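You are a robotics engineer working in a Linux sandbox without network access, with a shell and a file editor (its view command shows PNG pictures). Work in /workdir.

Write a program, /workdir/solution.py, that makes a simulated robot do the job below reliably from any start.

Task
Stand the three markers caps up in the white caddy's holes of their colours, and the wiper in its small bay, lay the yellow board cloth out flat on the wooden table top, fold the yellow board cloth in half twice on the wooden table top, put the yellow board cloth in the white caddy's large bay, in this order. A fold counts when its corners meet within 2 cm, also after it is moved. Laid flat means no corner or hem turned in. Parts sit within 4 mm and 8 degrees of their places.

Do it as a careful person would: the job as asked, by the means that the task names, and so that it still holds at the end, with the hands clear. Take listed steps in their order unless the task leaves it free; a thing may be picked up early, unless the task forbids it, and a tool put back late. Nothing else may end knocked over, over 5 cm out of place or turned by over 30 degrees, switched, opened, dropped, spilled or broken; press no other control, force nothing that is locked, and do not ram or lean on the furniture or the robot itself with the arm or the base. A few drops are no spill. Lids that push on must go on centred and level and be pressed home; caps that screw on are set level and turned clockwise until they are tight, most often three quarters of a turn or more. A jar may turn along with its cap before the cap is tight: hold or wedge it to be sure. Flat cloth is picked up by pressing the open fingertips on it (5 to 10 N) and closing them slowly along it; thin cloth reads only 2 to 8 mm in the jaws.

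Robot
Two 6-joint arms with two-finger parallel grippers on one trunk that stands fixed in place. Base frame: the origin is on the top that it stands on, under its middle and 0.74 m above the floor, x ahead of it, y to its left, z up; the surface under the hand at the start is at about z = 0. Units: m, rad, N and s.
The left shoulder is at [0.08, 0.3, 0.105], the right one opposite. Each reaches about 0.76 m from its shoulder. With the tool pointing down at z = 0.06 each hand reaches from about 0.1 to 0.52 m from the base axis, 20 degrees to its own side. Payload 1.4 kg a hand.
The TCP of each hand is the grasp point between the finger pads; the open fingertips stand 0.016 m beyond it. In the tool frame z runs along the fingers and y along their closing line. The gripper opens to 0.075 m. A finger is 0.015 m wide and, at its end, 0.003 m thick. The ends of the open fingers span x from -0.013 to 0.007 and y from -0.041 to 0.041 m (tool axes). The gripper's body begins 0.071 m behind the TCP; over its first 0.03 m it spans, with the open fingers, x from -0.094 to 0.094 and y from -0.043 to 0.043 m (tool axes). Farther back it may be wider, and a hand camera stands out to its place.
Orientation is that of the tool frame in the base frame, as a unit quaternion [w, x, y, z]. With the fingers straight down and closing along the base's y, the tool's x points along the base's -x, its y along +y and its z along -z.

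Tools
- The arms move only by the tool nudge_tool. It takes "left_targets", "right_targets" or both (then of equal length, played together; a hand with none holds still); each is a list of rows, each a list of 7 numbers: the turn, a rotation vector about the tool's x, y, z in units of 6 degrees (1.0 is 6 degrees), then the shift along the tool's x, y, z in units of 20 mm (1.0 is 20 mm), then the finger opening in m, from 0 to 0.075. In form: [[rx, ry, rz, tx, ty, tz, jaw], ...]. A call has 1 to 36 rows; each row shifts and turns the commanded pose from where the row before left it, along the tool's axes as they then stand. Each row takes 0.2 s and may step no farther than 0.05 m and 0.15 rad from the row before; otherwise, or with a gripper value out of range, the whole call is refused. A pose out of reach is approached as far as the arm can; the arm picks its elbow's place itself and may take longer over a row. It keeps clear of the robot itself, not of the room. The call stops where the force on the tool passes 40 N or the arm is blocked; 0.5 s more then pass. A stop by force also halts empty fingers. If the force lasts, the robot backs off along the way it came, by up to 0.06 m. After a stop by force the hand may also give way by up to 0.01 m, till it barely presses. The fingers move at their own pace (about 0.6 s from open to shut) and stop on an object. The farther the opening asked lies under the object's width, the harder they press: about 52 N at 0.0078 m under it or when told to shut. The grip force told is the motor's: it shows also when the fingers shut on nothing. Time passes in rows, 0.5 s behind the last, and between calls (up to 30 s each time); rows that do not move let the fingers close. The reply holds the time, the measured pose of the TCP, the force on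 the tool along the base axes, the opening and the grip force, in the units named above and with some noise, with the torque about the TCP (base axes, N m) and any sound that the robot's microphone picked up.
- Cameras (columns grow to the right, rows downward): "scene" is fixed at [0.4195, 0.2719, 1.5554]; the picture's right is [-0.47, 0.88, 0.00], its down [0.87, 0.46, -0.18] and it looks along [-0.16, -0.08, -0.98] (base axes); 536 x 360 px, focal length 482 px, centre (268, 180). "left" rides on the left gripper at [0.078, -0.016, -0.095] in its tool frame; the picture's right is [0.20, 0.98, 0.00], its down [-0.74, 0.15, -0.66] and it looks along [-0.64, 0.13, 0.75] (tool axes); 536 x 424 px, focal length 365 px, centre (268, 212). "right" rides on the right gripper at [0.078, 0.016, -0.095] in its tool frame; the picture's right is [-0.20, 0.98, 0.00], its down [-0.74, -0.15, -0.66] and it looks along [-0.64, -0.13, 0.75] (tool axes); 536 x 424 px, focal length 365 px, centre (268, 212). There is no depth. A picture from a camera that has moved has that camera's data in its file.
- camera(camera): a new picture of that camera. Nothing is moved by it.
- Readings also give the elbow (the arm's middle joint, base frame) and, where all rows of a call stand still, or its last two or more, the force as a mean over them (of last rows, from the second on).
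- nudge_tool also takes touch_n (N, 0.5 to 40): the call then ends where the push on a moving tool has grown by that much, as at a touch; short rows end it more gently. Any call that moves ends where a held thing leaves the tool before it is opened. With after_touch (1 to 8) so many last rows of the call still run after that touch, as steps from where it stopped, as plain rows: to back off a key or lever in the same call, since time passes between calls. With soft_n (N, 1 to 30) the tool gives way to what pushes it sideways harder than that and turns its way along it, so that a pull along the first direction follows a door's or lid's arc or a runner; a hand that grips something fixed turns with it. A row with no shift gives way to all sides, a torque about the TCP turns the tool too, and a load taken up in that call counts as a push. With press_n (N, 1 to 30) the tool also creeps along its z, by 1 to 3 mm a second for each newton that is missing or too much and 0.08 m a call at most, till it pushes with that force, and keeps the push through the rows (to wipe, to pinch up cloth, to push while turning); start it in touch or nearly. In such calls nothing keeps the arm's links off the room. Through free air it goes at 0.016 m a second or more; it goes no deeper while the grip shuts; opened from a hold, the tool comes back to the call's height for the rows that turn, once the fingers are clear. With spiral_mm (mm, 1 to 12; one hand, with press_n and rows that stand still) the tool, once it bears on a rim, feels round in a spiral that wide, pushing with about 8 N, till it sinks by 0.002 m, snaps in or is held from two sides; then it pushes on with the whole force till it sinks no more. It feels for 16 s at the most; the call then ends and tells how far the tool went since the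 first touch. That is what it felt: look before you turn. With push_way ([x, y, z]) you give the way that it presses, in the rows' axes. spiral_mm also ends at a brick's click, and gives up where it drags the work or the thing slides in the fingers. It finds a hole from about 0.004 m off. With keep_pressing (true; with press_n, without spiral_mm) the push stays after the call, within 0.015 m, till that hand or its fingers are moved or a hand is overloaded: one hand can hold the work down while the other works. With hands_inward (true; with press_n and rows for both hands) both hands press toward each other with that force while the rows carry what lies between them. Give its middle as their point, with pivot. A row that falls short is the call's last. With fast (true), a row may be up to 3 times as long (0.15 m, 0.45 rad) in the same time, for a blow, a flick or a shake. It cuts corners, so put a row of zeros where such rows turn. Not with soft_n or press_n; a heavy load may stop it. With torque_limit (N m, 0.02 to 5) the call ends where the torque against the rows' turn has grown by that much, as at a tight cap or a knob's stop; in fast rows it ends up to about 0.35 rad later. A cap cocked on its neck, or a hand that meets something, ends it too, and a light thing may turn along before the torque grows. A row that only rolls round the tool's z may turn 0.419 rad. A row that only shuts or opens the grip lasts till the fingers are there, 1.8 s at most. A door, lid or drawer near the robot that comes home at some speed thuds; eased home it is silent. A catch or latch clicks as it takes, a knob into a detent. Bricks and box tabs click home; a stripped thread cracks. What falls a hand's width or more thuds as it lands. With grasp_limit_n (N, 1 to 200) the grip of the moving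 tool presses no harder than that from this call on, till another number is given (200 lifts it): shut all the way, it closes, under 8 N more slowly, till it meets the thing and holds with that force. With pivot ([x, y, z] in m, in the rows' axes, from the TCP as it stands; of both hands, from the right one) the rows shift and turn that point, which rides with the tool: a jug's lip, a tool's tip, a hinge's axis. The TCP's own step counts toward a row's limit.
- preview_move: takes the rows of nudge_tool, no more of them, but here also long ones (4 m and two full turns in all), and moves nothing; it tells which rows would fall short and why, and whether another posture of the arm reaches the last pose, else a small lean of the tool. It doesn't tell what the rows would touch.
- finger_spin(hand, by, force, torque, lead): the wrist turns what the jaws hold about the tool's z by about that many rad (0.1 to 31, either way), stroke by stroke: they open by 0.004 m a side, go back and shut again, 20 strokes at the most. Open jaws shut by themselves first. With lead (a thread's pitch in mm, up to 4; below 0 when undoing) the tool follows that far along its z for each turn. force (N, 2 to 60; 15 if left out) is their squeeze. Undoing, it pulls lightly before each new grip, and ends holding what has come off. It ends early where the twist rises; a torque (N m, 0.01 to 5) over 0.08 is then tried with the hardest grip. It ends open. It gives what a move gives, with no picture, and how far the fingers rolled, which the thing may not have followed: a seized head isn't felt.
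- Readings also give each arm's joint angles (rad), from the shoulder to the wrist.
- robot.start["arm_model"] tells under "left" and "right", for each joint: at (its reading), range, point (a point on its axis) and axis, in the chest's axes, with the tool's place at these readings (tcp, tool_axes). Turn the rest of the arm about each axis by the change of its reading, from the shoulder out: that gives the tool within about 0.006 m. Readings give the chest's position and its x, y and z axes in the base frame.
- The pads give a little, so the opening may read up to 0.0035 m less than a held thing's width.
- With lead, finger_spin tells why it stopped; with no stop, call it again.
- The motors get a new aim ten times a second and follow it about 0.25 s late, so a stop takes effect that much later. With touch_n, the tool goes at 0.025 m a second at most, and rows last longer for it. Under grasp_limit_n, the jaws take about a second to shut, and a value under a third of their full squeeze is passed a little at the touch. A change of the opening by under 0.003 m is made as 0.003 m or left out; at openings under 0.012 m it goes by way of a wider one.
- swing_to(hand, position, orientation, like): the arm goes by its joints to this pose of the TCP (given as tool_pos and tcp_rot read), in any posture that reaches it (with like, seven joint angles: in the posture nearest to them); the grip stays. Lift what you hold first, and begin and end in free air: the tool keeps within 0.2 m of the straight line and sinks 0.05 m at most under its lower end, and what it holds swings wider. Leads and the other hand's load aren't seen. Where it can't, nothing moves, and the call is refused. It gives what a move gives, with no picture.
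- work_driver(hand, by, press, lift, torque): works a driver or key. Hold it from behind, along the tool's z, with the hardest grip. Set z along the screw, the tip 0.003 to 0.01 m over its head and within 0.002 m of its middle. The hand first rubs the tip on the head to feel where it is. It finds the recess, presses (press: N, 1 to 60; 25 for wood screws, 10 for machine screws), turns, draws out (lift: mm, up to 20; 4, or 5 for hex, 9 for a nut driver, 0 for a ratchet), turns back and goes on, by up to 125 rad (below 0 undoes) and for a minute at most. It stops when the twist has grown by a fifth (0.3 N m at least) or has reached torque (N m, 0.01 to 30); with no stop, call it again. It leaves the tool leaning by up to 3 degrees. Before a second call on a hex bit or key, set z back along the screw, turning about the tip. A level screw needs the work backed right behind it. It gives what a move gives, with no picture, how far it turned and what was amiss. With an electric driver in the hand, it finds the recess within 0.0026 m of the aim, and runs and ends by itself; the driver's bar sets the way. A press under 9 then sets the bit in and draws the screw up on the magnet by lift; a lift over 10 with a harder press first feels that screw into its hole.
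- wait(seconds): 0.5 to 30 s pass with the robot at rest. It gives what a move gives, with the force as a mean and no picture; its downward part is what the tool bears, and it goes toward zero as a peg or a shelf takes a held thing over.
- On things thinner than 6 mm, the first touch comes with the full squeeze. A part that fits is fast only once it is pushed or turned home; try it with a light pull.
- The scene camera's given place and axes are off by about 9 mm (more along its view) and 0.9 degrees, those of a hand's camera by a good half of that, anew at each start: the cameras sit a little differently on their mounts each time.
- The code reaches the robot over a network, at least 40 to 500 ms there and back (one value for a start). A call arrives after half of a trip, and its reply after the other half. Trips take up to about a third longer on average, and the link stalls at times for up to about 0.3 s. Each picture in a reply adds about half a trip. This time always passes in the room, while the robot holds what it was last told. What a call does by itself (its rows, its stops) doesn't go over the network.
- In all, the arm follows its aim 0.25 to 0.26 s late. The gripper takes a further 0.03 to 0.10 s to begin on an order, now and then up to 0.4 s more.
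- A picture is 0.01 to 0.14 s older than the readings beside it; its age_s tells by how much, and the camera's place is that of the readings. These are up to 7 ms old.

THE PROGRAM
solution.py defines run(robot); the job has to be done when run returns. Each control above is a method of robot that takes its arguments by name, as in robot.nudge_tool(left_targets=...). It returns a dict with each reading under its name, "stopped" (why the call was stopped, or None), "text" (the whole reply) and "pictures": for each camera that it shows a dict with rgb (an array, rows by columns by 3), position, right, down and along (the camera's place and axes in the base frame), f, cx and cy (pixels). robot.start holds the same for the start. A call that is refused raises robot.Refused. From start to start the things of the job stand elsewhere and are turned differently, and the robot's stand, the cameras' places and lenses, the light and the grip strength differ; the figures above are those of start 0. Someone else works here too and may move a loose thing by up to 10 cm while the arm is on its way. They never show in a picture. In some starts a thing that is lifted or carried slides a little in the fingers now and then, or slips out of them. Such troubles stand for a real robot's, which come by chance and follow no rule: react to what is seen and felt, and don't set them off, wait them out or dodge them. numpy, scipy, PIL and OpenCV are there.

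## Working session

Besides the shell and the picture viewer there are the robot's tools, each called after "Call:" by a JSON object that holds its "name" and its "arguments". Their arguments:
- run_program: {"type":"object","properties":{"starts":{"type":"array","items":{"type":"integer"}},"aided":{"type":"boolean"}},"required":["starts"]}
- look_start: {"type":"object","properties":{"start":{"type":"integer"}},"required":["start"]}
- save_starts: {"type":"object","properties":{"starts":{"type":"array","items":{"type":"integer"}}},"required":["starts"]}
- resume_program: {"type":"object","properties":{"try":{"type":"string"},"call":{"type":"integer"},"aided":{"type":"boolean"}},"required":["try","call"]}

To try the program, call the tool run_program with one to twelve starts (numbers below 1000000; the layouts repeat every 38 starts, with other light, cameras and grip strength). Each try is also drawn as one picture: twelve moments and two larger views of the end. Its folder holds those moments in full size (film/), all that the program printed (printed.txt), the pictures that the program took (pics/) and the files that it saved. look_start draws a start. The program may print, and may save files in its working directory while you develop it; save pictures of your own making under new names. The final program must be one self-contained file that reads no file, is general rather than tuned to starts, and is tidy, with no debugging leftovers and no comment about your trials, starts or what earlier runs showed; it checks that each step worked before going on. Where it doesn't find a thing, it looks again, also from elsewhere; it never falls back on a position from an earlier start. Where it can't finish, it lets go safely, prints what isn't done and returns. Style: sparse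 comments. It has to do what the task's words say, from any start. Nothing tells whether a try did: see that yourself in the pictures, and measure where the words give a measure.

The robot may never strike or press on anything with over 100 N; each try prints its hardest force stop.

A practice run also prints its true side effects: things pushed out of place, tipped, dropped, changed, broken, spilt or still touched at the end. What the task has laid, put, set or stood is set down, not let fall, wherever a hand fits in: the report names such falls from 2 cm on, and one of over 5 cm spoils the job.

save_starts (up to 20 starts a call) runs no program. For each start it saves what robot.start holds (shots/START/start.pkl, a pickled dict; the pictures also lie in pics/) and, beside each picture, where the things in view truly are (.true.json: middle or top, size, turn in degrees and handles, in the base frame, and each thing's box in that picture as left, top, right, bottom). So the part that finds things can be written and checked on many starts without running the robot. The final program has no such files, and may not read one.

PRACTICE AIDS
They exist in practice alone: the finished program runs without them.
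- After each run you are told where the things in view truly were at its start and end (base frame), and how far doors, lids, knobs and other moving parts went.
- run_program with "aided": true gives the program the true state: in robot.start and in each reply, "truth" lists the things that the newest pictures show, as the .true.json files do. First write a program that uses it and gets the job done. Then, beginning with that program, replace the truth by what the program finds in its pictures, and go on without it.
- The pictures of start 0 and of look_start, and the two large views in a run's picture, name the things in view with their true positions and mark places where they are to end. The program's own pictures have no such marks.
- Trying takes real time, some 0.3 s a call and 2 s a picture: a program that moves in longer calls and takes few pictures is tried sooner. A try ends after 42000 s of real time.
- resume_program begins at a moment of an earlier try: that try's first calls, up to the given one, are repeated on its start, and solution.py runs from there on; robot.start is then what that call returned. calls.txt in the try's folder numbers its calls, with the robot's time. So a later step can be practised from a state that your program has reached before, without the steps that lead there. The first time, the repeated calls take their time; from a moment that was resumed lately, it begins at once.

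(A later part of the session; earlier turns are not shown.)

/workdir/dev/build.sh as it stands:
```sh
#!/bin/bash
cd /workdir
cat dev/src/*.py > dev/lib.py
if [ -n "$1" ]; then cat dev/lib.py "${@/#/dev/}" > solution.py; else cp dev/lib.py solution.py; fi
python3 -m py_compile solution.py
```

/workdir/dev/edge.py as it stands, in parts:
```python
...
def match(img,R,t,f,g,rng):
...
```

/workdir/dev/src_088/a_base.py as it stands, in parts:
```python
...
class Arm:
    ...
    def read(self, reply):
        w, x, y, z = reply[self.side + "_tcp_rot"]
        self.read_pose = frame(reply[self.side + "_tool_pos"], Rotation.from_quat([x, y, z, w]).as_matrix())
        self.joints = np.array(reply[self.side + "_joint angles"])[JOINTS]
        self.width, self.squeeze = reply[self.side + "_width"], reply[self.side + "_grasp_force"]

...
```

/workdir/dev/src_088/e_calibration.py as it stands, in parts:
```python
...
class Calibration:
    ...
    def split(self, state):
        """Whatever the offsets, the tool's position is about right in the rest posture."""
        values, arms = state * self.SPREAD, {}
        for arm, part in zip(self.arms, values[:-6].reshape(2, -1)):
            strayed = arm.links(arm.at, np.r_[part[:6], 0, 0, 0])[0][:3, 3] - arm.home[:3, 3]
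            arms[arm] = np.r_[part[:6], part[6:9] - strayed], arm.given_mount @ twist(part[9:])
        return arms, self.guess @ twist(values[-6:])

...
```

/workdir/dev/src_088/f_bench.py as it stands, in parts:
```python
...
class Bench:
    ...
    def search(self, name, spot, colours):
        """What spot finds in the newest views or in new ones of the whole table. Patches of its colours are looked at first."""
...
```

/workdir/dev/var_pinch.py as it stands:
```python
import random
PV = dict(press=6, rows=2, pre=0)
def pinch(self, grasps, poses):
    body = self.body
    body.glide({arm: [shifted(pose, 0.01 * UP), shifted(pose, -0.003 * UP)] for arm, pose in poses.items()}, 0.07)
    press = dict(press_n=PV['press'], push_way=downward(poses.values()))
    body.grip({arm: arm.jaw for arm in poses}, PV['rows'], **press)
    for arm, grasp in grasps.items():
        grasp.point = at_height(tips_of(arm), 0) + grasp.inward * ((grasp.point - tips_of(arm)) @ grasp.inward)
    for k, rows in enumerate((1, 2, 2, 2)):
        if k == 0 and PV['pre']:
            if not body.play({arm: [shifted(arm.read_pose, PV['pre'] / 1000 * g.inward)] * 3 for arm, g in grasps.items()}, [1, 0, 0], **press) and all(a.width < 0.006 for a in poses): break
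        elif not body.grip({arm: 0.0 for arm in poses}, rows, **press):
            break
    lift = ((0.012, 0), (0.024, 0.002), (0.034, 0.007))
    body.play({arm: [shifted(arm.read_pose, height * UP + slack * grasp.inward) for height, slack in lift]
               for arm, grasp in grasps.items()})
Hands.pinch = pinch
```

```bash
cd /workdir; for i in 22 60; do echo "inset=$i" > dev/queue.txt; dev/build.sh dbg.py dbgc.py var_pinch.py hooks.py exp_s10.py; python3 dev/mock.py 2>&1 | tail -3; grep -c TRIAL /tmp/mock/log.txt; grep "SCOOP\|!!" /tmp/mock/log.txt | head -4; done; grep -A22 TRIAL /tmp/mock/log.txt | head -40 | cut -c1-200; grep -n "== lay\|== spread" runs/087_start135/log.txt | head -5; cat dev/cn.sh; cat dev/exp_r1.py
```

```text
  File "/workdir/solution.py", line 2110, in put_away
    raise Failed("the cloth could not be folded and put away")
solution.Failed: the cloth could not be folded and put away
7
SCOOP {'kind': 'spread', 'arm': 'l', 'n': 22, 'depth': 18, 'gap': 9, 'tilt': 4.0, 'io': -0.99, 'lean': 16, 'true_tilt': 4.0, 'true_gap': 9.0, 'z': -2.0, 'w': 3.0, 'held': True}
SCOOP {'kind': 'spread', 'arm': 'r', 'n': 22, 'depth': 18, 'gap': 9, 'tilt': 4.0, 'io': -0.83, 'lean': 20, 'true_tilt': 4.0, 'true_gap': 9.0, 'z': -2.0, 'w': 3.0, 'held': True}
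SCOOP {'kind': 'spread', 'arm': 'l', 'n': 48, 'depth': 16, 'gap': 9, 'tilt': 2.0, 'io': -0.99, 'lean': 16, 'true_tilt': 2.0, 'true_gap': 8.9, 'z': -2.6, 'w': 3.0, 'held': True}
SCOOP {'kind': 'spread', 'arm': 'r', 'n': 48, 'depth': 16, 'gap': 9, 'tilt': 2.0, 'io': -0.83, 'lean': 16, 'true_tilt': 2.0, 'true_gap': 8.9, 'z': -2.6, 'w': 3.0, 'held': True}
  File "/workdir/solution.py", line 2110, in put_away
    raise Failed("the cloth could not be folded and put away")
solution.Failed: the cloth could not be folded and put away
7
SCOOP {'kind': 'spread', 'arm': 'l', 'n': 22, 'depth': 18, 'gap': 9, 'tilt': 2.0, 'io': -0.97, 'lean': 23, 'true_tilt': 2.0, 'true_gap': 8.9, 'z': -2.5, 'w': 3.0, 'held': True}
SCOOP {'kind': 'spread', 'arm': 'r', 'n': 22, 'depth': 18, 'gap': 9, 'tilt': 2.0, 'io': -0.79, 'lean': 22, 'true_tilt': 2.0, 'true_gap': 8.9, 'z': -2.5, 'w': 3.0, 'held': True}
SCOOP {'kind': 'spread', 'arm': 'l', 'n': 48, 'depth': 19, 'gap': 6, 'tilt': 2.0, 'io': -0.97, 'lean': 23, 'true_tilt': 2.0, 'true_gap': 5.4, 'z': -2.6, 'w': 3.0, 'held': True}
SCOOP {'kind': 'spread', 'arm': 'r', 'n': 48, 'depth': 19, 'gap': 6, 'tilt': 2.0, 'io': -0.79, 'lean': 22, 'true_tilt': 2.0, 'true_gap': 5.4, 'z': -2.6, 'w': 3.0, 'held': True}
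TRIAL {'depth': 18.5, 'gap': 9, 'tilt': 2.0, 'press': 5, 'rows': 2, 'pre': 0, 'inset': 60}
== spread call 15 21:56:04
16 t21.0 l10 [478.8 211.2  44. ] w27.5 g0 f0 roll-2.0 r10 [478.7   8.8  44. ] w27.5 g0 f0 roll2.0   
17 camera left
  sight [482, 196, 0] [0, 0, 0]
18 camera right
  sight [482, 24, 0] [0, 0, 0]
  TRUTH hover [[[187, 257, 0], [187, -37, 0], [482, -37, 0], [482, 257, 0]], 1, 0]
19 t23.1 l4 [477.8 199.5  13.4] w27.5 g0 f0 roll-2.0 r4 [477.7  20.4  13.4] w27.5 g0 f0 roll2.0   
20 t24.2 l2 [477.8 199.5  13.4] w27.5 g0 f0 roll-2.0 r2 [477.7  20.4  13.4] w27.5 g0 f0 roll2.0 {'press_n': 5, 'push_way': [0.39098907991474696, 0.0, 0.9203953169081311]}  
21 t25.1 l1 [477.8 199.5  13.4] w3.0 g30 f0 roll-2.0 r1 [477.7  20.4  13.4] w3.0 g30 f0 roll2.0 {'press_n': 5, 'push_way': [0.39098907991474696, 0.0, 0.9203953169081311]}  
22 t26.4 l3 [470.8 199.5  47.4] w3.0 g30 f0 roll-2.0 r3 [470.7  20.4  47.4] w3.0 g30 f0 roll2.0   
SCOOP {'kind': 'spread', 'arm': 'l', 'n': 22, 'depth': 18, 'gap': 9, 'tilt': 2.0, 'io': -0.97, 'lean': 23, 'true_tilt': 2.0, 'true_gap': 8.9, 'z': -2.5, 'w': 3.0, 'held': True}
SCOOP {'kind': 'spread', 'arm': 'r', 'n': 22, 'depth': 18, 'gap': 9, 'tilt': 2.0, 'io': -0.79, 'lean': 22, 'true_tilt': 2.0, 'true_gap': 8.9, 'z': -2.5, 'w': 3.0, 'held': True}
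23 camera left
  TRUTH closed [[[187, 257, 0], [187, -37, 0], [482, -37, 0], [482, 257, 0]], 1, 0]
== lay call 23 21:56:04
24 t29.2 l9 [411.5 193.7 352.4] w3.0 g30 f0 roll31.2 r9 [413.4   3.3 351.7] w3.0 g30 f0 roll-24.5   
25 t30.9 l5 [544.3 193.4 350.7] w3.0 g30 f0 roll39.3 r5 [545.2   2.8 348.8] w3.0 g30 f0 roll-36.9   
26 t34.8 l16 [206.  191.   27.9] w3.0 g30 f0 roll-0.2 r16 [206.    9.   27.9] w3.0 g30 f0 roll0.2   
27 t35.7 l1 [206.  191.   27.9] w13.0 g0 f0 roll-0.2 r1 [206.    9.   27.9] w13.0 g0 f0 roll0.2   
28 t36.6 l1 [198.  191.   27.9] w34.0 g0 f0 roll-0.2 r1 [198.    9.   27.9] w34.0 g0 f0 roll0.2   
29 t37.9 l3 [190.  191.   77.9] w34.0 g0 f0 roll-0.2 r3 [190.    9.   77.9] w34.0 g0 f0 roll0.2   
--
TRIAL {'depth': 18.5, 'gap': 5.5, 'tilt': 2.0, 'press': 10, 'rows': 2, 'pre': 0, 'inset': 60}
== spread call 41 21:56:05
42 t54.0 l14 [477.  211.2  43.9] w24.0 g0 f0 roll-2.0 r14 [477.    8.8  43.9] w24.0 g0 f0 roll2.0   
43 camera left
  sight [482, 196, 0] [0, 0, 0]
44 camera right
  sight [482, 24, 0] [0, 0, 0]
  TRUTH hover [[[187, 257, 0], [187, -37, 0], [482, -37, 0], [482, 257, 0]], 1, 0]
45 t56.1 l4 [476.  199.5  13.3] w24.0 g0 f0 roll-2.0 r4 [476.   20.4  13.3] w24.0 g0 f0 roll2.0   
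46 t57.2 l2 [476.  199.5  13.3] w24.0 g0 f0 roll-2.0 r2 [476.   20.4  13.3] w24.0 g0 f0 roll2.0 {'press_n': 10, 'push_way': [0.39098907991474696, 0.0, 0.9203953169081311]}  
47 t58.1 l1 [476.  199.5  13.3] w3.0 g30 f0 roll-2.0 r1 [476.   20.4  13.3] w3.0 g30 f0 roll2.0 {'press_n': 10, 'push_way': [0.39098907991474696, 0.0, 0.9203953169081311]}  
48 t59.4 l3 [469.  199.5  47.3] w3.0 g30 f0 roll-2.0 r3 [469.   20.4  47.3] w3.0 g30 f0 roll2.0   
SCOOP {'kind': 'spread', 'arm': 'l', 'n': 48, 'depth': 19, 'gap': 6, 'tilt': 2.0, 'io': -0.97, 'lean': 23, 'true_tilt': 2.0, 'true_gap': 5.4, 'z': -2.6, 'w': 3.0, 'held': True}
SCOOP {'kind': 'spread', 'arm': 'r', 'n': 48, 'depth': 19, 'gap': 6, 'tilt': 2.0, 'io': -0.79, 'lean': 22, 'true_tilt': 2.0, 'true_gap': 5.4, 'z': -2.6, 'w': 3.0, 'held': True}
49 camera left
  TRUTH closed [[[187, 257, 0], [187, -37, 0], [482, -37, 0], [482, 257, 0]], 1, 0]
260:== spread call 132 02:59:33
329:== lay call 177 03:03:10
349:== spread call 193 03:04:08
439:== spread call 256 03:08:03
505:== lay call 299 03:11:44
#!/bin/bash
# cn.sh run mycall : the tool's call number for my logged call (preview_move is not counted in my log)
grep -v preview_move /workdir/runs/$1/calls.txt | sed -n "$2p"; grep -m1 "^$2 " /workdir/runs/$1/log.txt | cut -c1-60
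PEEK = False
def experiment(robot):
    global SHOVEL_DEPTH
    V = dict(run='075_start102', call=315, folds=2, passes=3, force=None, stow='corner', depth=24); V.update(variant()); STOW[0] = V['stow']; SHOVEL_DEPTH = V['depth'] / 1000
    cloth, args = resume(robot, V['run'], V['call']); cloth.folds = V['folds']; cloth.looks = [args[0].corners.mean(0)]
    if V['force'] == 'stow': Cloth.is_packet = lambda s, q: (s.corners_meet(s.right, q, 2, .02), True)[1]
    if V['force'] == 'undo': Cloth.is_packet = lambda s, q: False
    else: Cloth.spread = lambda *a: 1 / 0
    for k in range(V['passes']):
        try:
            if cloth.advance(): say('DONE'); break
            C = corners(cloth.bench); say('did', LAST[0], COUNT['call'])
        except Setback as e: say('setback', e); cloth.setbacks += 1; cloth.set_down()
def outer(robot):
    try: experiment(robot)
    finally: print(*OUT, sep='\n')
run = guarded(outer)
```

```bash
cd /workdir; for k in 1 2 3 4; do for i in 24 45 60; do echo "inset=$i"; done; done > dev/queue.txt; dev/build.sh dbg.py dbgc.py var_pinch.py hooks.py exp_s10.py; cat dev/queue.txt | wc -l
```

```text
12
```

Call:
{"name": "run_program", "arguments": {"starts": [154,155,156,157,158,159,160,161,162,163,164,165], "aided": true}}

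```text
start 154: the program ran to its end; ended at 1640 s after 1109 calls; force stops 0; side effects: none; picture: runs/092_start154/film.png
truly, at the start (base frame, m): red board marker middle [0.373, 0.25, 0.01], turned 82.0 degrees; green board marker middle [0.33, 0.354, 0.01], turned 105.0 degrees; blue board marker middle [0.38, 0.418, 0.01], turned 88.0 degrees; orange board wiper middle [0.347, 0.489, 0.015], turned 177.0 degrees; yellow board cloth middle [0.189, 0.436, 0.018], its own corners [[0.189, 0.353, 0.001], [0.083, 0.466, 0.002], [0.147, 0.486, 0.019], [0.291, 0.414, 0.001]], 29% lying open; wooden table top top [0.151, 0.035, 0.0], turned 90.0 degrees; white caddy's large bay top [0.36, 0.665, 0.005], turned 90.0 degrees; blue t-shirt middle [0.267, -0.162, 0.025], its own corners (two of the hem, then the upper outer ends) [[0.353, -0.161, 0.002], [0.269, -0.129, 0.014], [0.29, -0.261, 0.001], [0.283, -0.088, 0.001]], the middle of its top edge [0.201, -0.249, 0.003], 19% lying open; folded blue t-shirt middle [0.315, -0.532, 0.031], turned 91.0 degrees; folded blue t-shirt middle [0.307, -0.537, 0.01], turned 89.0 degrees; white caddy middle [0.303, 0.665, 0.025], turned 90.0 degrees
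truly, at the end (base frame, m): red board marker middle [0.173, 0.607, 0.072], turned 3.0 degrees; green board marker middle [0.173, 0.665, 0.072], turned 3.0 degrees; blue board marker middle [0.173, 0.727, 0.072], turned 3.0 degrees; orange board wiper middle [0.232, 0.665, 0.02], turned -90.0 degrees; yellow board cloth middle [0.36, 0.12, 0.002], its own corners [[0.507, -0.028, 0.0], [0.504, 0.261, 0.003], [0.209, 0.264, 0.005], [0.214, -0.022, 0.008]], 100% lying open; wooden table top top [0.151, 0.035, 0.0], turned 90.0 degrees; white caddy's large bay top [0.361, 0.665, 0.005], turned 90.0 degrees; blue t-shirt middle [0.267, -0.162, 0.025], its own corners (two of the hem, then the upper outer ends) [[0.353, -0.161, 0.002], [0.269, -0.129, 0.014], [0.29, -0.261, 0.001], [0.283, -0.088, 0.001]], the middle of its top edge [0.201, -0.249, 0.003], 19% lying open; white caddy middle [0.304, 0.665, 0.025], turned 90.0 degrees; folded blue t-shirt middle [0.315, -0.532, 0.031], turned 91.0 degrees; folded blue t-shirt middle [0.307, -0.537, 0.01], turned 89.0 degrees
Stopped: time. Not done: spreading, folding and stowing the cloth.

start 155: the program ran to its end; ended at 1606 s after 1032 calls; force stops 0; side effects: none; picture: runs/092_start155/film.png
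truly, at the start (base frame, m): red board marker middle [0.311, 0.286, 0.01], turned 88.0 degrees; green board marker middle [0.401, 0.379, 0.01], turned 79.0 degrees; blue board marker middle [0.386, 0.459, 0.01], turned 90.0 degrees; orange board wiper middle [0.406, 0.526, 0.015], turned -180.0 degrees; yellow board cloth middle [0.189, 0.436, 0.018], its own corners [[0.189, 0.353, 0.001], [0.083, 0.466, 0.002], [0.147, 0.486, 0.019], [0.291, 0.414, 0.001]], 29% lying open; wooden table top top [0.151, 0.035, 0.0], turned 90.0 degrees; white caddy's large bay top [0.36, 0.665, 0.005], turned 90.0 degrees; white caddy middle [0.303, 0.665, 0.025], turned 90.0 degrees; blue t-shirt middle [0.267, -0.162, 0.025], its own corners (two of the hem, then the upper outer ends) [[0.353, -0.161, 0.002], [0.269, -0.129, 0.014], [0.29, -0.261, 0.001], [0.283, -0.088, 0.001]], the middle of its top edge [0.201, -0.249, 0.003], 19% lying open; folded blue t-shirt middle [0.315, -0.532, 0.031], turned 91.0 degrees; folded blue t-shirt middle [0.307, -0.537, 0.01], turned 89.0 degrees
truly, at the end (base frame, m): red board marker middle [0.173, 0.603, 0.072], turned -1.0 degrees; green board marker middle [0.173, 0.663, 0.072], turned -1.0 degrees; blue board marker middle [0.172, 0.723, 0.072], turned -1.0 degrees; orange board wiper middle [0.23, 0.663, 0.02], turned -90.0 degrees; yellow board cloth middle [0.354, 0.121, 0.002], its own corners [[0.219, 0.276, 0.001], [0.199, 0.0, 0.012], [0.486, -0.038, 0.001], [0.512, 0.255, 0.003]], 98% lying open; wooden table top top [0.151, 0.035, 0.0], turned 90.0 degrees; white caddy's large bay top [0.36, 0.665, 0.005], turned 90.0 degrees; blue t-shirt middle [0.267, -0.162, 0.025], its own corners (two of the hem, then the upper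 outer ends) [[0.353, -0.161, 0.002], [0.269, -0.129, 0.014], [0.29, -0.261, 0.001], [0.283, -0.088, 0.001]], the middle of its top edge [0.201, -0.249, 0.003], 19% lying open; white caddy middle [0.304, 0.665, 0.025], turned 90.0 degrees; folded blue t-shirt middle [0.315, -0.532, 0.031], turned 91.0 degrees; folded blue t-shirt middle [0.307, -0.537, 0.01], turned 89.0 degrees
Stopped: time. Not done: spreading, folding and stowing the cloth.

start 156: the program ran to its end; ended at 1553 s after 1005 calls; force stops 0; side effects: none; picture: runs/092_start156/film.png
truly, at the start (base frame, m): red board marker middle [0.392, 0.389, 0.01], turned 90.0 degrees; green board marker middle [0.328, 0.244, 0.01], turned 131.0 degrees; blue board marker middle [0.364, 0.343, 0.01], turned 95.0 degrees; orange board wiper middle [0.385, 0.527, 0.015], turned 177.0 degrees; yellow board cloth middle [0.189, 0.436, 0.018], its own corners [[0.189, 0.353, 0.001], [0.083, 0.466, 0.002], [0.147, 0.486, 0.019], [0.291, 0.414, 0.001]], 29% lying open; wooden table top top [0.151, 0.035, 0.0], turned 90.0 degrees; white caddy's large bay top [0.36, 0.665, 0.005], turned 90.0 degrees; blue t-shirt middle [0.267, -0.162, 0.025], its own corners (two of the hem, then the upper outer ends) [[0.353, -0.161, 0.002], [0.269, -0.129, 0.014], [0.29, -0.261, 0.001], [0.283, -0.088, 0.001]], the middle of its top edge [0.201, -0.249, 0.003], 19% lying open; folded blue t-shirt middle [0.315, -0.532, 0.031], turned 91.0 degrees; folded blue t-shirt middle [0.307, -0.537, 0.01], turned 89.0 degrees; white caddy middle [0.303, 0.665, 0.025], turned 90.0 degrees
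truly, at the end (base frame, m): red board marker middle [0.173, 0.607, 0.072], turned 3.0 degrees; green board marker middle [0.173, 0.667, 0.072], turned 3.0 degrees; blue board marker middle [0.173, 0.727, 0.072], turned 3.0 degrees; orange board wiper middle [0.231, 0.667, 0.02], turned -90.0 degrees; yellow board cloth middle [0.336, 0.131, 0.002], its own corners [[0.196, 0.014, 0.001], [0.2, 0.257, 0.022], [0.481, 0.279, 0.006], [0.48, -0.011, 0.001]], 95% lying open; wooden table top top [0.151, 0.035, 0.0], turned 90.0 degrees; white caddy's large bay top [0.361, 0.665, 0.005], turned 90.0 degrees; blue t-shirt middle [0.267, -0.162, 0.025], its own corners (two of the hem, then the upper outer ends) [[0.353, -0.161, 0.002], [0.269, -0.129, 0.014], [0.29, -0.261, 0.001], [0.283, -0.088, 0.001]], the middle of its top edge [0.201, -0.249, 0.003], 19% lying open; white caddy middle [0.304, 0.665, 0.025], turned 90.0 degrees; folded blue t-shirt middle [0.315, -0.532, 0.031], turned 91.0 degrees; folded blue t-shirt middle [0.307, -0.537, 0.01], turned 89.0 degrees
Stopped: time. Not done: spreading, folding and stowing the cloth.

start 157: the program ran to its end; ended at 1631 s after 1050 calls; force stops 0; side effects: none; picture: runs/092_start157/film.png
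truly, at the start (base frame, m): red board marker middle [0.355, 0.266, 0.01], turned 74.0 degrees; green board marker middle [0.321, 0.34, 0.01], turned 80.0 degrees; blue board marker middle [0.409, 0.423, 0.01], turned 71.0 degrees; orange board wiper middle [0.398, 0.514, 0.015], turned 180.0 degrees; yellow board cloth middle [0.189, 0.436, 0.018], its own corners [[0.189, 0.353, 0.001], [0.083, 0.466, 0.002], [0.147, 0.486, 0.019], [0.291, 0.414, 0.001]], 29% lying open; wooden table top top [0.151, 0.035, 0.0], turned 90.0 degrees; white caddy's large bay top [0.36, 0.665, 0.005], turned 90.0 degrees; blue t-shirt middle [0.267, -0.162, 0.025], its own corners (two of the hem, then the upper outer ends) [[0.353, -0.161, 0.002], [0.269, -0.129, 0.014], [0.29, -0.261, 0.001], [0.283, -0.088, 0.001]], the middle of its top edge [0.201, -0.249, 0.003], 19% lying open; folded blue t-shirt middle [0.315, -0.532, 0.031], turned 91.0 degrees; folded blue t-shirt middle [0.307, -0.537, 0.01], turned 89.0 degrees; white caddy middle [0.303, 0.665, 0.025], turned 90.0 degrees
truly, at the end (base frame, m): blue board marker middle [0.173, 0.726, 0.072], turned -1.0 degrees; orange board wiper middle [0.23, 0.667, 0.02], turned -89.0 degrees; yellow board cloth middle [0.353, 0.124, 0.001], its own corners [[0.206, -0.021, 0.003], [0.501, -0.02, 0.001], [0.499, 0.272, 0.004], [0.215, 0.259, 0.017]], 99% lying open; wooden table top top [0.151, 0.035, 0.0], turned 90.0 degrees; white caddy's large bay top [0.361, 0.665, 0.005], turned 90.0 degrees; blue t-shirt middle [0.267, -0.162, 0.025], its own corners (two of the hem, then the upper outer ends) [[0.353, -0.161, 0.002], [0.269, -0.129, 0.014], [0.29, -0.261, 0.001], [0.283, -0.088, 0.001]], the middle of its top edge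 [0.201, -0.249, 0.003], 19% lying open; white caddy middle [0.304, 0.665, 0.025], turned 90.0 degrees; folded blue t-shirt middle [0.315, -0.532, 0.031], turned 91.0 degrees; folded blue t-shirt middle [0.307, -0.537, 0.01], turned 89.0 degrees
Stopped: time. Not done: spreading, folding and stowing the cloth.

start 158: the program ran to its end; ended at 1661 s after 1053 calls; force stops 0; side effects: none; picture: runs/092_start158/film.png
truly, at the start (base frame, m): red board marker middle [0.384, 0.384, 0.01], turned 95.0 degrees; green board marker middle [0.336, 0.247, 0.01], turned 107.0 degrees; blue board marker middle [0.371, 0.32, 0.01], turned 105.0 degrees; orange board wiper middle [0.34, 0.507, 0.015], turned -178.0 degrees; yellow board cloth middle [0.189, 0.436, 0.018], its own corners [[0.189, 0.353, 0.001], [0.083, 0.466, 0.002], [0.147, 0.486, 0.019], [0.291, 0.414, 0.001]], 29% lying open; wooden table top top [0.151, 0.035, 0.0], turned 90.0 degrees; white caddy's large bay top [0.36, 0.665, 0.005], turned 90.0 degrees; blue t-shirt middle [0.267, -0.162, 0.025], its own corners (two of the hem, then the upper outer ends) [[0.353, -0.161, 0.002], [0.269, -0.129, 0.014], [0.29, -0.261, 0.001], [0.283, -0.088, 0.001]], the middle of its top edge [0.201, -0.249, 0.003], 19% lying open; folded blue t-shirt middle [0.315, -0.532, 0.031], turned 91.0 degrees; folded blue t-shirt middle [0.307, -0.537, 0.01], turned 89.0 degrees; white caddy middle [0.303, 0.665, 0.025], turned 90.0 degrees
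truly, at the end (base frame, m): red board marker middle [0.172, 0.605, 0.072], turned -1.0 degrees; green board marker middle [0.173, 0.667, 0.072], turned 0.0 degrees; blue board marker middle [0.171, 0.727, 0.072], turned -1.0 degrees; orange board wiper middle [0.229, 0.666, 0.02], turned -90.0 degrees; yellow board cloth middle [0.354, 0.131, 0.002], its own corners [[0.494, 0.282, 0.001], [0.505, -0.009, 0.004], [0.211, -0.022, 0.001], [0.207, 0.263, 0.006]], 98% lying open; wooden table top top [0.151, 0.035, 0.0], turned 90.0 degrees; white caddy's large bay top [0.36, 0.665, 0.005], turned 90.0 degrees; blue t-shirt middle [0.267, -0.162, 0.025], its own corners (two of the hem, then the upper outer ends) [[0.353, -0.161, 0.002], [0.269, -0.129, 0.014], [0.29, -0.261, 0.001], [0.283, -0.088, 0.001]], the middle of its top edge [0.201, -0.249, 0.003], 19% lying open; white caddy middle [0.303, 0.665, 0.025], turned 90.0 degrees; folded blue t-shirt middle [0.315, -0.532, 0.031], turned 91.0 degrees; folded blue t-shirt middle [0.307, -0.537, 0.01], turned 89.0 degrees
Stopped: time. Not done: spreading, folding and stowing the cloth.

start 159: the program ran to its end; ended at 1603 s after 1016 calls; force stops 0; side effects: none; picture: runs/092_start159/film.png
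truly, at the start (base frame, m): red board marker middle [0.395, 0.388, 0.01], turned 93.0 degrees; green board marker middle [0.312, 0.238, 0.01], turned 122.0 degrees; blue board marker middle [0.394, 0.434, 0.01], turned 88.0 degrees; orange board wiper middle [0.323, 0.507, 0.015], turned 165.0 degrees; yellow board cloth middle [0.189, 0.436, 0.018], its own corners [[0.189, 0.353, 0.001], [0.083, 0.466, 0.002], [0.147, 0.486, 0.019], [0.291, 0.414, 0.001]], 29% lying open; wooden table top top [0.151, 0.035, 0.0], turned 90.0 degrees; white caddy's large bay top [0.36, 0.665, 0.005], turned 90.0 degrees; blue t-shirt middle [0.267, -0.162, 0.025], its own corners (two of the hem, then the upper outer ends) [[0.353, -0.161, 0.002], [0.269, -0.129, 0.014], [0.29, -0.261, 0.001], [0.283, -0.088, 0.001]], the middle of its top edge [0.201, -0.249, 0.003], 19% lying open; folded blue t-shirt middle [0.315, -0.532, 0.031], turned 91.0 degrees; folded blue t-shirt middle [0.307, -0.537, 0.01], turned 89.0 degrees; white caddy middle [0.303, 0.665, 0.025], turned 90.0 degrees
truly, at the end (base frame, m): red board marker middle [0.172, 0.603, 0.072], turned 3.0 degrees; green board marker middle [0.173, 0.663, 0.072], turned 3.0 degrees; blue board marker middle [0.172, 0.724, 0.072], turned 3.0 degrees; orange board wiper middle [0.231, 0.666, 0.02], turned -90.0 degrees; yellow board cloth middle [0.337, 0.112, 0.002], its own corners [[0.202, 0.264, 0.001], [0.19, -0.005, 0.011], [0.472, -0.045, 0.008], [0.487, 0.24, 0.015]], 96% lying open; wooden table top top [0.151, 0.035, 0.0], turned 90.0 degrees; white caddy's large bay top [0.36, 0.665, 0.005], turned 90.0 degrees; blue t-shirt middle [0.267, -0.162, 0.025], its own corners (two of the hem, then the upper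 outer ends) [[0.353, -0.161, 0.002], [0.269, -0.129, 0.014], [0.29, -0.261, 0.001], [0.283, -0.088, 0.001]], the middle of its top edge [0.201, -0.249, 0.003], 19% lying open; white caddy middle [0.304, 0.665, 0.025], turned 90.0 degrees; folded blue t-shirt middle [0.315, -0.532, 0.031], turned 91.0 degrees; folded blue t-shirt middle [0.307, -0.537, 0.01], turned 89.0 degrees
Stopped: time. Not done: spreading, folding and stowing the cloth.

start 160: the program ran to its end; ended at 1823 s after 1280 calls; force stops 0; side effects: none; picture: runs/092_start160/film.png
truly, at the start (base frame, m): red board marker middle [0.404, 0.375, 0.01], turned 93.0 degrees; green board marker middle [0.262, 0.267, 0.01], turned 71.0 degrees; blue board marker middle [0.4, 0.422, 0.01], turned 88.0 degrees; orange board wiper middle [0.373, 0.507, 0.015], turned -156.0 degrees; yellow board cloth middle [0.189, 0.436, 0.018], its own corners [[0.189, 0.353, 0.001], [0.083, 0.466, 0.002], [0.147, 0.486, 0.019], [0.291, 0.414, 0.001]], 29% lying open; wooden table top top [0.151, 0.035, 0.0], turned 90.0 degrees; white caddy's large bay top [0.36, 0.665, 0.005], turned 90.0 degrees; blue t-shirt middle [0.267, -0.162, 0.025], its own corners (two of the hem, then the upper outer ends) [[0.353, -0.161, 0.002], [0.269, -0.129, 0.014], [0.29, -0.261, 0.001], [0.283, -0.088, 0.001]], the middle of its top edge [0.201, -0.249, 0.003], 19% lying open; folded blue t-shirt middle [0.315, -0.532, 0.031], turned 91.0 degrees; folded blue t-shirt middle [0.307, -0.537, 0.01], turned 89.0 degrees; white caddy middle [0.303, 0.665, 0.025], turned 90.0 degrees
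truly, at the end (base frame, m): red board marker middle [0.174, 0.604, 0.072], turned 3.0 degrees; green board marker middle [0.174, 0.666, 0.072], turned 3.0 degrees; blue board marker middle [0.173, 0.726, 0.072], turned 3.0 degrees; orange board wiper middle [0.231, 0.664, 0.02], turned -90.0 degrees; yellow board cloth middle [0.353, 0.145, 0.003], its own corners [[0.488, 0.304, 0.003], [0.499, 0.013, 0.007], [0.216, -0.006, 0.001], [0.229, 0.201, 0.001]], 92% lying open; wooden table top top [0.151, 0.035, 0.0], turned 90.0 degrees; white caddy's large bay top [0.361, 0.666, 0.005], turned 90.0 degrees; blue t-shirt middle [0.267, -0.162, 0.025], its own corners (two of the hem, then the upper outer ends) [[0.353, -0.161, 0.002], [0.269, -0.129, 0.014], [0.29, -0.261, 0.001], [0.283, -0.088, 0.001]], the middle of its top edge [0.201, -0.249, 0.003], 19% lying open; white caddy middle [0.305, 0.665, 0.025], turned 90.0 degrees; folded blue t-shirt middle [0.315, -0.532, 0.031], turned 91.0 degrees; folded blue t-shirt middle [0.307, -0.537, 0.01], turned 89.0 degrees
Stopped: time. Not done: spreading, folding and stowing the cloth.

start 161: the program ran to its end; ended at 1673 s after 1163 calls; force stops 0; side effects: none; picture: runs/092_start161/film.png
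truly, at the start (base frame, m): red board marker middle [0.414, 0.278, 0.01], turned 93.0 degrees; green board marker middle [0.372, 0.364, 0.01], turned 95.0 degrees; blue board marker middle [0.268, 0.322, 0.01], turned 93.0 degrees; orange board wiper middle [0.402, 0.503, 0.015], turned 165.0 degrees; yellow board cloth middle [0.189, 0.436, 0.018], its own corners [[0.189, 0.353, 0.001], [0.083, 0.466, 0.002], [0.147, 0.486, 0.019], [0.291, 0.414, 0.001]], 29% lying open; wooden table top top [0.151, 0.035, 0.0], turned 90.0 degrees; white caddy's large bay top [0.36, 0.665, 0.005], turned 90.0 degrees; blue t-shirt middle [0.267, -0.162, 0.025], its own corners (two of the hem, then the upper outer ends) [[0.353, -0.161, 0.002], [0.269, -0.129, 0.014], [0.29, -0.261, 0.001], [0.283, -0.088, 0.001]], the middle of its top edge [0.201, -0.249, 0.003], 19% lying open; folded blue t-shirt middle [0.315, -0.532, 0.031], turned 91.0 degrees; folded blue t-shirt middle [0.307, -0.537, 0.01], turned 89.0 degrees; white caddy middle [0.303, 0.665, 0.025], turned 90.0 degrees
truly, at the end (base frame, m): red board marker middle [0.174, 0.605, 0.072], turned 4.0 degrees; green board marker middle [0.174, 0.665, 0.072], turned -1.0 degrees; blue board marker middle [0.174, 0.725, 0.072], turned 0.0 degrees; orange board wiper middle [0.232, 0.666, 0.02], turned -90.0 degrees; yellow board cloth middle [0.357, 0.129, 0.002], its own corners [[0.504, 0.274, 0.001], [0.491, -0.01, 0.009], [0.213, -0.012, 0.013], [0.22, 0.273, 0.014]], 96% lying open; wooden table top top [0.151, 0.035, 0.0], turned 90.0 degrees; white caddy's large bay top [0.361, 0.665, 0.005], turned 90.0 degrees; blue t-shirt middle [0.267, -0.162, 0.025], its own corners (two of the hem, then the upper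 outer ends) [[0.353, -0.161, 0.002], [0.269, -0.129, 0.014], [0.29, -0.261, 0.001], [0.283, -0.088, 0.001]], the middle of its top edge [0.201, -0.249, 0.003], 19% lying open; white caddy middle [0.305, 0.665, 0.025], turned 90.0 degrees; folded blue t-shirt middle [0.315, -0.532, 0.031], turned 91.0 degrees; folded blue t-shirt middle [0.307, -0.537, 0.01], turned 89.0 degrees
Stopped: time. Not done: spreading, folding and stowing the cloth.

start 162: the program ran to its end; ended at 1645 s after 1057 calls; force stops 0; side effects: none; picture: runs/092_start162/film.png
truly, at the start (base frame, m): red board marker middle [0.382, 0.38, 0.01], turned 99.0 degrees; green board marker middle [0.295, 0.218, 0.01], turned 59.0 degrees; blue board marker middle [0.381, 0.457, 0.01], turned 99.0 degrees; orange board wiper middle [0.338, 0.523, 0.015], turned 177.0 degrees; yellow board cloth middle [0.189, 0.436, 0.018], its own corners [[0.189, 0.353, 0.001], [0.083, 0.466, 0.002], [0.147, 0.486, 0.019], [0.291, 0.414, 0.001]], 29% lying open; wooden table top top [0.151, 0.035, 0.0], turned 90.0 degrees; white caddy's large bay top [0.36, 0.665, 0.005], turned 90.0 degrees; white caddy middle [0.303, 0.665, 0.025], turned 90.0 degrees; blue t-shirt middle [0.267, -0.162, 0.025], its own corners (two of the hem, then the upper outer ends) [[0.353, -0.161, 0.002], [0.269, -0.129, 0.014], [0.29, -0.261, 0.001], [0.283, -0.088, 0.001]], the middle of its top edge [0.201, -0.249, 0.003], 19% lying open; folded blue t-shirt middle [0.315, -0.532, 0.031], turned 91.0 degrees; folded blue t-shirt middle [0.307, -0.537, 0.01], turned 89.0 degrees
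truly, at the end (base frame, m): red board marker middle [0.171, 0.603, 0.072], turned 3.0 degrees; green board marker middle [0.17, 0.663, 0.072], turned 3.0 degrees; blue board marker middle [0.171, 0.723, 0.072], turned 3.0 degrees; orange board wiper middle [0.231, 0.665, 0.02], turned -90.0 degrees; yellow board cloth middle [0.351, 0.127, 0.002], its own corners [[0.491, 0.28, 0.003], [0.504, -0.012, 0.001], [0.209, -0.017, 0.001], [0.197, 0.252, 0.007]], 97% lying open; wooden table top top [0.151, 0.035, 0.0], turned 90.0 degrees; white caddy's large bay top [0.36, 0.665, 0.005], turned 90.0 degrees; blue t-shirt middle [0.267, -0.162, 0.025], its own corners (two of the hem, then the upper outer ends) [[0.353, -0.161, 0.002], [0.269, -0.129, 0.014], [0.29, -0.261, 0.001], [0.283, -0.088, 0.001]], the middle of its top edge [0.201, -0.249, 0.003], 19% lying open; white caddy middle [0.304, 0.665, 0.025], turned 90.0 degrees; folded blue t-shirt middle [0.315, -0.532, 0.031], turned 91.0 degrees; folded blue t-shirt middle [0.307, -0.537, 0.01], turned 89.0 degrees
Stopped: time. Not done: spreading, folding and stowing the cloth.

start 163: the program ran to its end; ended at 1578 s after 977 calls; force stops 0; side effects: none; picture: runs/092_start163/film.png
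truly, at the start (base frame, m): red board marker middle [0.397, 0.256, 0.01], turned 131.0 degrees; green board marker middle [0.404, 0.385, 0.01], turned 85.0 degrees; blue board marker middle [0.383, 0.433, 0.01], turned 93.0 degrees; orange board wiper middle [0.331, 0.498, 0.015], turned 173.0 degrees; yellow board cloth middle [0.189, 0.436, 0.018], its own corners [[0.189, 0.353, 0.001], [0.083, 0.466, 0.002], [0.147, 0.486, 0.019], [0.291, 0.414, 0.001]], 29% lying open; wooden table top top [0.151, 0.035, 0.0], turned 90.0 degrees; white caddy's large bay top [0.36, 0.665, 0.005], turned 90.0 degrees; blue t-shirt middle [0.267, -0.162, 0.025], its own corners (two of the hem, then the upper outer ends) [[0.353, -0.161, 0.002], [0.269, -0.129, 0.014], [0.29, -0.261, 0.001], [0.283, -0.088, 0.001]], the middle of its top edge [0.201, -0.249, 0.003], 19% lying open; folded blue t-shirt middle [0.315, -0.532, 0.031], turned 91.0 degrees; folded blue t-shirt middle [0.307, -0.537, 0.01], turned 89.0 degrees; white caddy middle [0.303, 0.665, 0.025], turned 90.0 degrees
truly, at the end (base frame, m): red board marker middle [0.173, 0.606, 0.072], turned 3.0 degrees; green board marker middle [0.173, 0.666, 0.072], turned -1.0 degrees; blue board marker middle [0.173, 0.727, 0.072], turned 3.0 degrees; orange board wiper middle [0.23, 0.664, 0.02], turned -90.0 degrees; yellow board cloth middle [0.299, 0.127, 0.004], its own corners [[0.368, -0.056, 0.001], [0.479, 0.218, 0.003], [0.195, 0.289, 0.013], [0.236, 0.028, 0.004]], 83% lying open; wooden table top top [0.151, 0.035, 0.0], turned 90.0 degrees; white caddy's large bay top [0.361, 0.665, 0.005], turned 90.0 degrees; blue t-shirt middle [0.267, -0.162, 0.025], its own corners (two of the hem, then the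 upper outer ends) [[0.353, -0.161, 0.002], [0.269, -0.129, 0.014], [0.29, -0.261, 0.001], [0.283, -0.088, 0.001]], the middle of its top edge [0.201, -0.249, 0.003], 19% lying open; white caddy middle [0.304, 0.665, 0.025], turned 90.0 degrees; folded blue t-shirt middle [0.315, -0.532, 0.031], turned 91.0 degrees; folded blue t-shirt middle [0.307, -0.537, 0.01], turned 89.0 degrees
Stopped: time. Not done: spreading, folding and stowing the cloth.

start 164: the program ran to its end; ended at 1648 s after 1095 calls; force stops 0; side effects: none; picture: runs/092_start164/film.png
truly, at the start (base frame, m): red board marker middle [0.391, 0.39, 0.01], turned 96.0 degrees; green board marker middle [0.306, 0.218, 0.01], turned 110.0 degrees; blue board marker middle [0.383, 0.433, 0.01], turned 93.0 degrees; orange board wiper middle [0.39, 0.5, 0.015], turned 163.0 degrees; yellow board cloth middle [0.189, 0.436, 0.018], its own corners [[0.189, 0.353, 0.001], [0.083, 0.466, 0.002], [0.147, 0.486, 0.019], [0.291, 0.414, 0.001]], 29% lying open; wooden table top top [0.151, 0.035, 0.0], turned 90.0 degrees; white caddy's large bay top [0.36, 0.665, 0.005], turned 90.0 degrees; blue t-shirt middle [0.267, -0.162, 0.025], its own corners (two of the hem, then the upper outer ends) [[0.353, -0.161, 0.002], [0.269, -0.129, 0.014], [0.29, -0.261, 0.001], [0.283, -0.088, 0.001]], the middle of its top edge [0.201, -0.249, 0.003], 19% lying open; folded blue t-shirt middle [0.315, -0.532, 0.031], turned 91.0 degrees; folded blue t-shirt middle [0.307, -0.537, 0.01], turned 89.0 degrees; white caddy middle [0.303, 0.665, 0.025], turned 90.0 degrees
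truly, at the end (base frame, m): red board marker middle [0.172, 0.607, 0.072], turned 4.0 degrees; green board marker middle [0.173, 0.666, 0.072], turned 3.0 degrees; blue board marker middle [0.173, 0.727, 0.072], turned 4.0 degrees; orange board wiper middle [0.231, 0.667, 0.02], turned -90.0 degrees; yellow board cloth middle [0.302, 0.126, 0.004], its own corners [[0.38, -0.059, 0.001], [0.479, 0.219, 0.001], [0.198, 0.292, 0.001], [0.193, 0.02, 0.004]], 85% lying open; wooden table top top [0.151, 0.035, 0.0], turned 90.0 degrees; white caddy's large bay top [0.36, 0.665, 0.005], turned 90.0 degrees; blue t-shirt middle [0.267, -0.162, 0.025], its own corners (two of the hem, then the upper outer ends) [[0.353, -0.161, 0.002], [0.269, -0.129, 0.014], [0.29, -0.261, 0.001], [0.283, -0.088, 0.001]], the middle of its top edge [0.201, -0.249, 0.003], 19% lying open; white caddy middle [0.304, 0.665, 0.025], turned 90.0 degrees; folded blue t-shirt middle [0.315, -0.532, 0.031], turned 91.0 degrees; folded blue t-shirt middle [0.307, -0.537, 0.01], turned 89.0 degrees
Stopped: time. Not done: spreading, folding and stowing the cloth.

start 165: the program ran to its end; ended at 1800 s after 915 calls; force stops 0; side effects: none; picture: runs/092_start165/film.png
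truly, at the start (base frame, m): red board marker middle [0.322, 0.28, 0.01], turned 106.0 degrees; green board marker middle [0.376, 0.363, 0.01], turned 92.0 degrees; blue board marker middle [0.378, 0.414, 0.01], turned 92.0 degrees; orange board wiper middle [0.424, 0.496, 0.015], turned -178.0 degrees; yellow board cloth middle [0.189, 0.436, 0.018], its own corners [[0.189, 0.353, 0.001], [0.083, 0.466, 0.002], [0.147, 0.486, 0.019], [0.291, 0.414, 0.001]], 29% lying open; wooden table top top [0.151, 0.035, 0.0], turned 90.0 degrees; white caddy's large bay top [0.36, 0.665, 0.005], turned 90.0 degrees; blue t-shirt middle [0.267, -0.162, 0.025], its own corners (two of the hem, then the upper outer ends) [[0.353, -0.161, 0.002], [0.269, -0.129, 0.014], [0.29, -0.261, 0.001], [0.283, -0.088, 0.001]], the middle of its top edge [0.201, -0.249, 0.003], 19% lying open; folded blue t-shirt middle [0.315, -0.532, 0.031], turned 91.0 degrees; folded blue t-shirt middle [0.307, -0.537, 0.01], turned 89.0 degrees; white caddy middle [0.303, 0.665, 0.025], turned 90.0 degrees
truly, at the end (base frame, m): red board marker middle [0.172, 0.606, 0.072], turned 4.0 degrees; green board marker middle [0.173, 0.665, 0.072], turned -1.0 degrees; blue board marker middle [0.172, 0.726, 0.072], turned 4.0 degrees; orange board wiper middle [0.231, 0.666, 0.02], turned -90.0 degrees; yellow board cloth middle [0.354, 0.126, 0.001], its own corners [[0.207, -0.022, 0.006], [0.203, 0.268, 0.005], [0.499, 0.277, 0.001], [0.502, -0.018, 0.001]], 100% lying open; wooden table top top [0.151, 0.035, 0.0], turned 90.0 degrees; white caddy's large bay top [0.36, 0.665, 0.005], turned 90.0 degrees; blue t-shirt middle [0.267, -0.162, 0.025], its own corners (two of the hem, then the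 upper outer ends) [[0.353, -0.161, 0.002], [0.269, -0.129, 0.014], [0.29, -0.261, 0.001], [0.283, -0.088, 0.001]], the middle of its top edge [0.201, -0.249, 0.003], 19% lying open; white caddy middle [0.304, 0.665, 0.025], turned 90.0 degrees; folded blue t-shirt middle [0.315, -0.532, 0.031], turned 91.0 degrees; folded blue t-shirt middle [0.307, -0.537, 0.01], turned 89.0 degrees
Stopped: time. Not done: spreading, folding and stowing the cloth.
```

```bash
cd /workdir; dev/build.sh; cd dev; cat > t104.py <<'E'
import re,sys,glob,pickle,numpy as np
from collections import defaultdict
def pos(l,s):
    m=re.search(s+r'\d+ \[ *(\S+) +(\S+) +(\S+?) *\]',l); return m and np.array(list(map(float,m.groups())))
R=[]
for f in sorted(glob.glob('/workdir/runs/092_start*/log.txt')):
    L=open(f).read().splitlines(); idx=[i for i,l in enumerate(L) if l.startswith('TRIAL')]+[len(L)]; line=''
    for a,b in zip(idx,idx[1:]):
        V=eval(L[a][6:]); V['run']=f[23:26]; V['sc']=[]; P={}; st={}; V['fail']=None
        for l in L[a:b]:
            if l.startswith('SCOOP'): V['sc'].append(eval(l[6:]))
            if l.startswith('  !!') and 'measured' not in st: V['fail']=l
            if re.match(r'\d+ t',l):
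                for s in 'lr':
                    p=pos(l,' '+s)
                    if p is not None: P[s]=p-[0,0,16]
            m=re.search(r'TRUTH (hover|closed|measured) (\[\[.*)',l)
            if m: st.setdefault(m[1],(np.array(eval(m[2])[0],float),dict(P)))
            m=re.match(r'  quad (\S+) (\[\[.*\]\]) (\[.*?\]) dents (\[.*?\]) blunts (\[.*?\]) (\[.*\])',l)
            if m: V['quad']=dict(share=float(m[1]),c=np.array(eval(m[2])),len=eval(m[3]),dents=eval(m[4]),bl=eval(m[5]),sk=list(map(int,m[6][1:-1].split()))); break
        V['st']=st; R.append(V)
        if 'hover' in st and 'measured' in st and not V['fail']:
            C,P=st['hover']; own={s:int(np.argmin(np.linalg.norm(C[:,:2]-P[s][:2],axis=1))) for s in 'lr'}; M=st['measured'][0]
            mid=(M[0,:2]+M[2,:2])/2
            if (own['l']+own['r'])%2==1 and np.linalg.norm(M[0]-M[2])>380:
                s='l' if own['l']%2 else 'r'; k=own[s]; V.update(hand=s,k=k,z=M[k,2],inn=207-np.linalg.norm(M[k,:2]-mid),z0=C[k,2],fz=M[4-k,2],fin=207-np.linalg.norm(M[4-k,:2]-mid),sz=M[own['r' if s=='l' else 'l'],2])
                line+=' %s%d:%d/%d'%(s,k,V['z'],V['inn']); continue
        line+=' !' if V['fail'] else ' ?'
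    print(f[23:26],V['inset'],line)
pickle.dump(R,open('trials.pkl','wb'))
G=[V for V in R if 'z' in V]
def flat(q): return q['share']>.92 and max(q['bl'])<10.5 and max(q['dents'])<11 and max(abs(x-292) for x in q['len'])<12 and max(q['sk'])<3.5
for key in('inset','depth','gap','tilt','press','rows','pre'):
    for v in sorted({V[key] for V in R}):
        S=[V for V in R if V[key]==v]; Q=[V for V in G if V[key]==v]
        miss={a:[not next(s for s in V['sc'] if s['arm']==a)['held'] for V in S if V['sc']] for a in 'lr'}
        thin=np.mean([s['w']<1.15 for V in S for s in V['sc'] if s['held']])
        print(key.ljust(6),str(v).ljust(5),'n%3d'%len(S),'miss l%.2f r%.2f'%(np.mean(miss['l']),np.mean(miss['r'])),'thin %.2f'%thin,'fail %.2f'%np.mean([bool(V['fail']) for V in S]),'| n%3d up>14 %.2f up>9 %.2f tuck>12 %.2f clean %.2f flat %.2f'%(len(Q),np.mean([V['z']>14 for V in Q]),np.mean([V['z']>9 for V in Q]),np.mean([V['z']<=9 and V['inn']>12 for V in Q]),np.mean([V['z']<=9 and V['inn']<=12 for V in Q]),np.mean([flat(V['quad']) for V in Q])))
E
python3 t104.py
```

```text
154 24  l3:10/-1 l3:9/1 l1:11/2 l1:1/5 r3:1/4 l1:1/6 l1:7/2 !
155 60  l3:22/14 r3:21/12 l1:1/7 ! l3:3/7 r1:27/39
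156 45  r1:21/20 l3:15/16 r1:18/24 l3:1/32 l3:11/29 r1:24/23 l3:-11/23 l3:11/3 l3:1/15 !
157 45  l3:3/4 l3:1/9 r3:1/8 ! l3:18/29
158 24  r1:7/8 l3:13/29 r1:23/26 l3:21/25 r1:14/27 r1:15/8 l3:1/2
159 24  r1:1/2 l3:1/2 r1:12/27 !
160 60  l3:3/84 l3:1/53 ! r1:1/76 r1:3/44 l3:1/73
161 45  l3:23/15 r1:1/39 ? ? r3:6/-1 l1:1/14 ! r1:21/25
162 60  r1:10/32 l3:1/58 r3:1/13 ! l1:1/45 !
163 60  l1:0/25 l1:0/27 l1:1/42 r3:1/0 l1:1/-1 l1:1/3
164 45  l1:9/10 r3:5/6 l1:1/0 ? r3:1/7
165 24  l3:1/8 r1:13/6 l3:6/1 r1:11/6 l3:1/5 l1:5/0 !
inset  24    n 26 miss l0.19 r0.31 thin 0.06 fail 0.12 | n 23 up>14 0.13 up>9 0.43 tuck>12 0.00 clean 0.57 flat 0.17
inset  45    n 28 miss l0.32 r0.39 thin 0.10 fail 0.11 | n 22 up>14 0.32 up>9 0.41 tuck>12 0.23 clean 0.36 flat 0.23
inset  60    n 24 miss l0.25 r0.38 thin 0.21 fail 0.17 | n 20 up>14 0.15 up>9 0.20 tuck>12 0.55 clean 0.25 flat 0.05
depth  16    n 37 miss l0.24 r0.46 thin 0.11 fail 0.05 | n 32 up>14 0.09 up>9 0.28 tuck>12 0.19 clean 0.53 flat 0.03
depth  18.5  n 41 miss l0.27 r0.27 thin 0.12 fail 0.20 | n 33 up>14 0.30 up>9 0.42 tuck>12 0.30 clean 0.27 flat 0.27
gap    5.5   n 32 miss l0.22 r0.31 thin 0.16 fail 0.12 | n 26 up>14 0.15 up>9 0.35 tuck>12 0.15 clean 0.50 flat 0.19
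gap    9     n 46 miss l0.28 r0.39 thin 0.10 fail 0.13 | n 39 up>14 0.23 up>9 0.36 tuck>12 0.31 clean 0.33 flat 0.13
tilt   2.0   n 39 miss l0.36 r0.46 thin 0.13 fail 0.13 | n 32 up>14 0.19 up>9 0.34 tuck>12 0.28 clean 0.38 flat 0.16
tilt   4.0   n 39 miss l0.15 r0.26 thin 0.11 fail 0.13 | n 33 up>14 0.21 up>9 0.36 tuck>12 0.21 clean 0.42 flat 0.15
press  5     n 35 miss l0.37 r0.31 thin 0.08 fail 0.14 | n 29 up>14 0.21 up>9 0.41 tuck>12 0.10 clean 0.48 flat 0.14
press  10    n 43 miss l0.16 r0.40 thin 0.16 fail 0.12 | n 36 up>14 0.19 up>9 0.31 tuck>12 0.36 clean 0.33 flat 0.17
rows   2     n 42 miss l0.24 r0.38 thin 0.11 fail 0.07 | n 38 up>14 0.16 up>9 0.34 tuck>12 0.29 clean 0.37 flat 0.13
rows   5     n 36 miss l0.28 r0.33 thin 0.13 fail 0.19 | n 27 up>14 0.26 up>9 0.37 tuck>12 0.19 clean 0.44 flat 0.19
pre    0     n 31 miss l0.16 r0.32 thin 0.11 fail 0.06 | n 28 up>14 0.21 up>9 0.36 tuck>12 0.25 clean 0.39 flat 0.14
pre    9     n 47 miss l0.32 r0.38 thin 0.13 fail 0.17 | n 37 up>14 0.19 up>9 0.35 tuck>12 0.24 clean 0.41 flat 0.16
```

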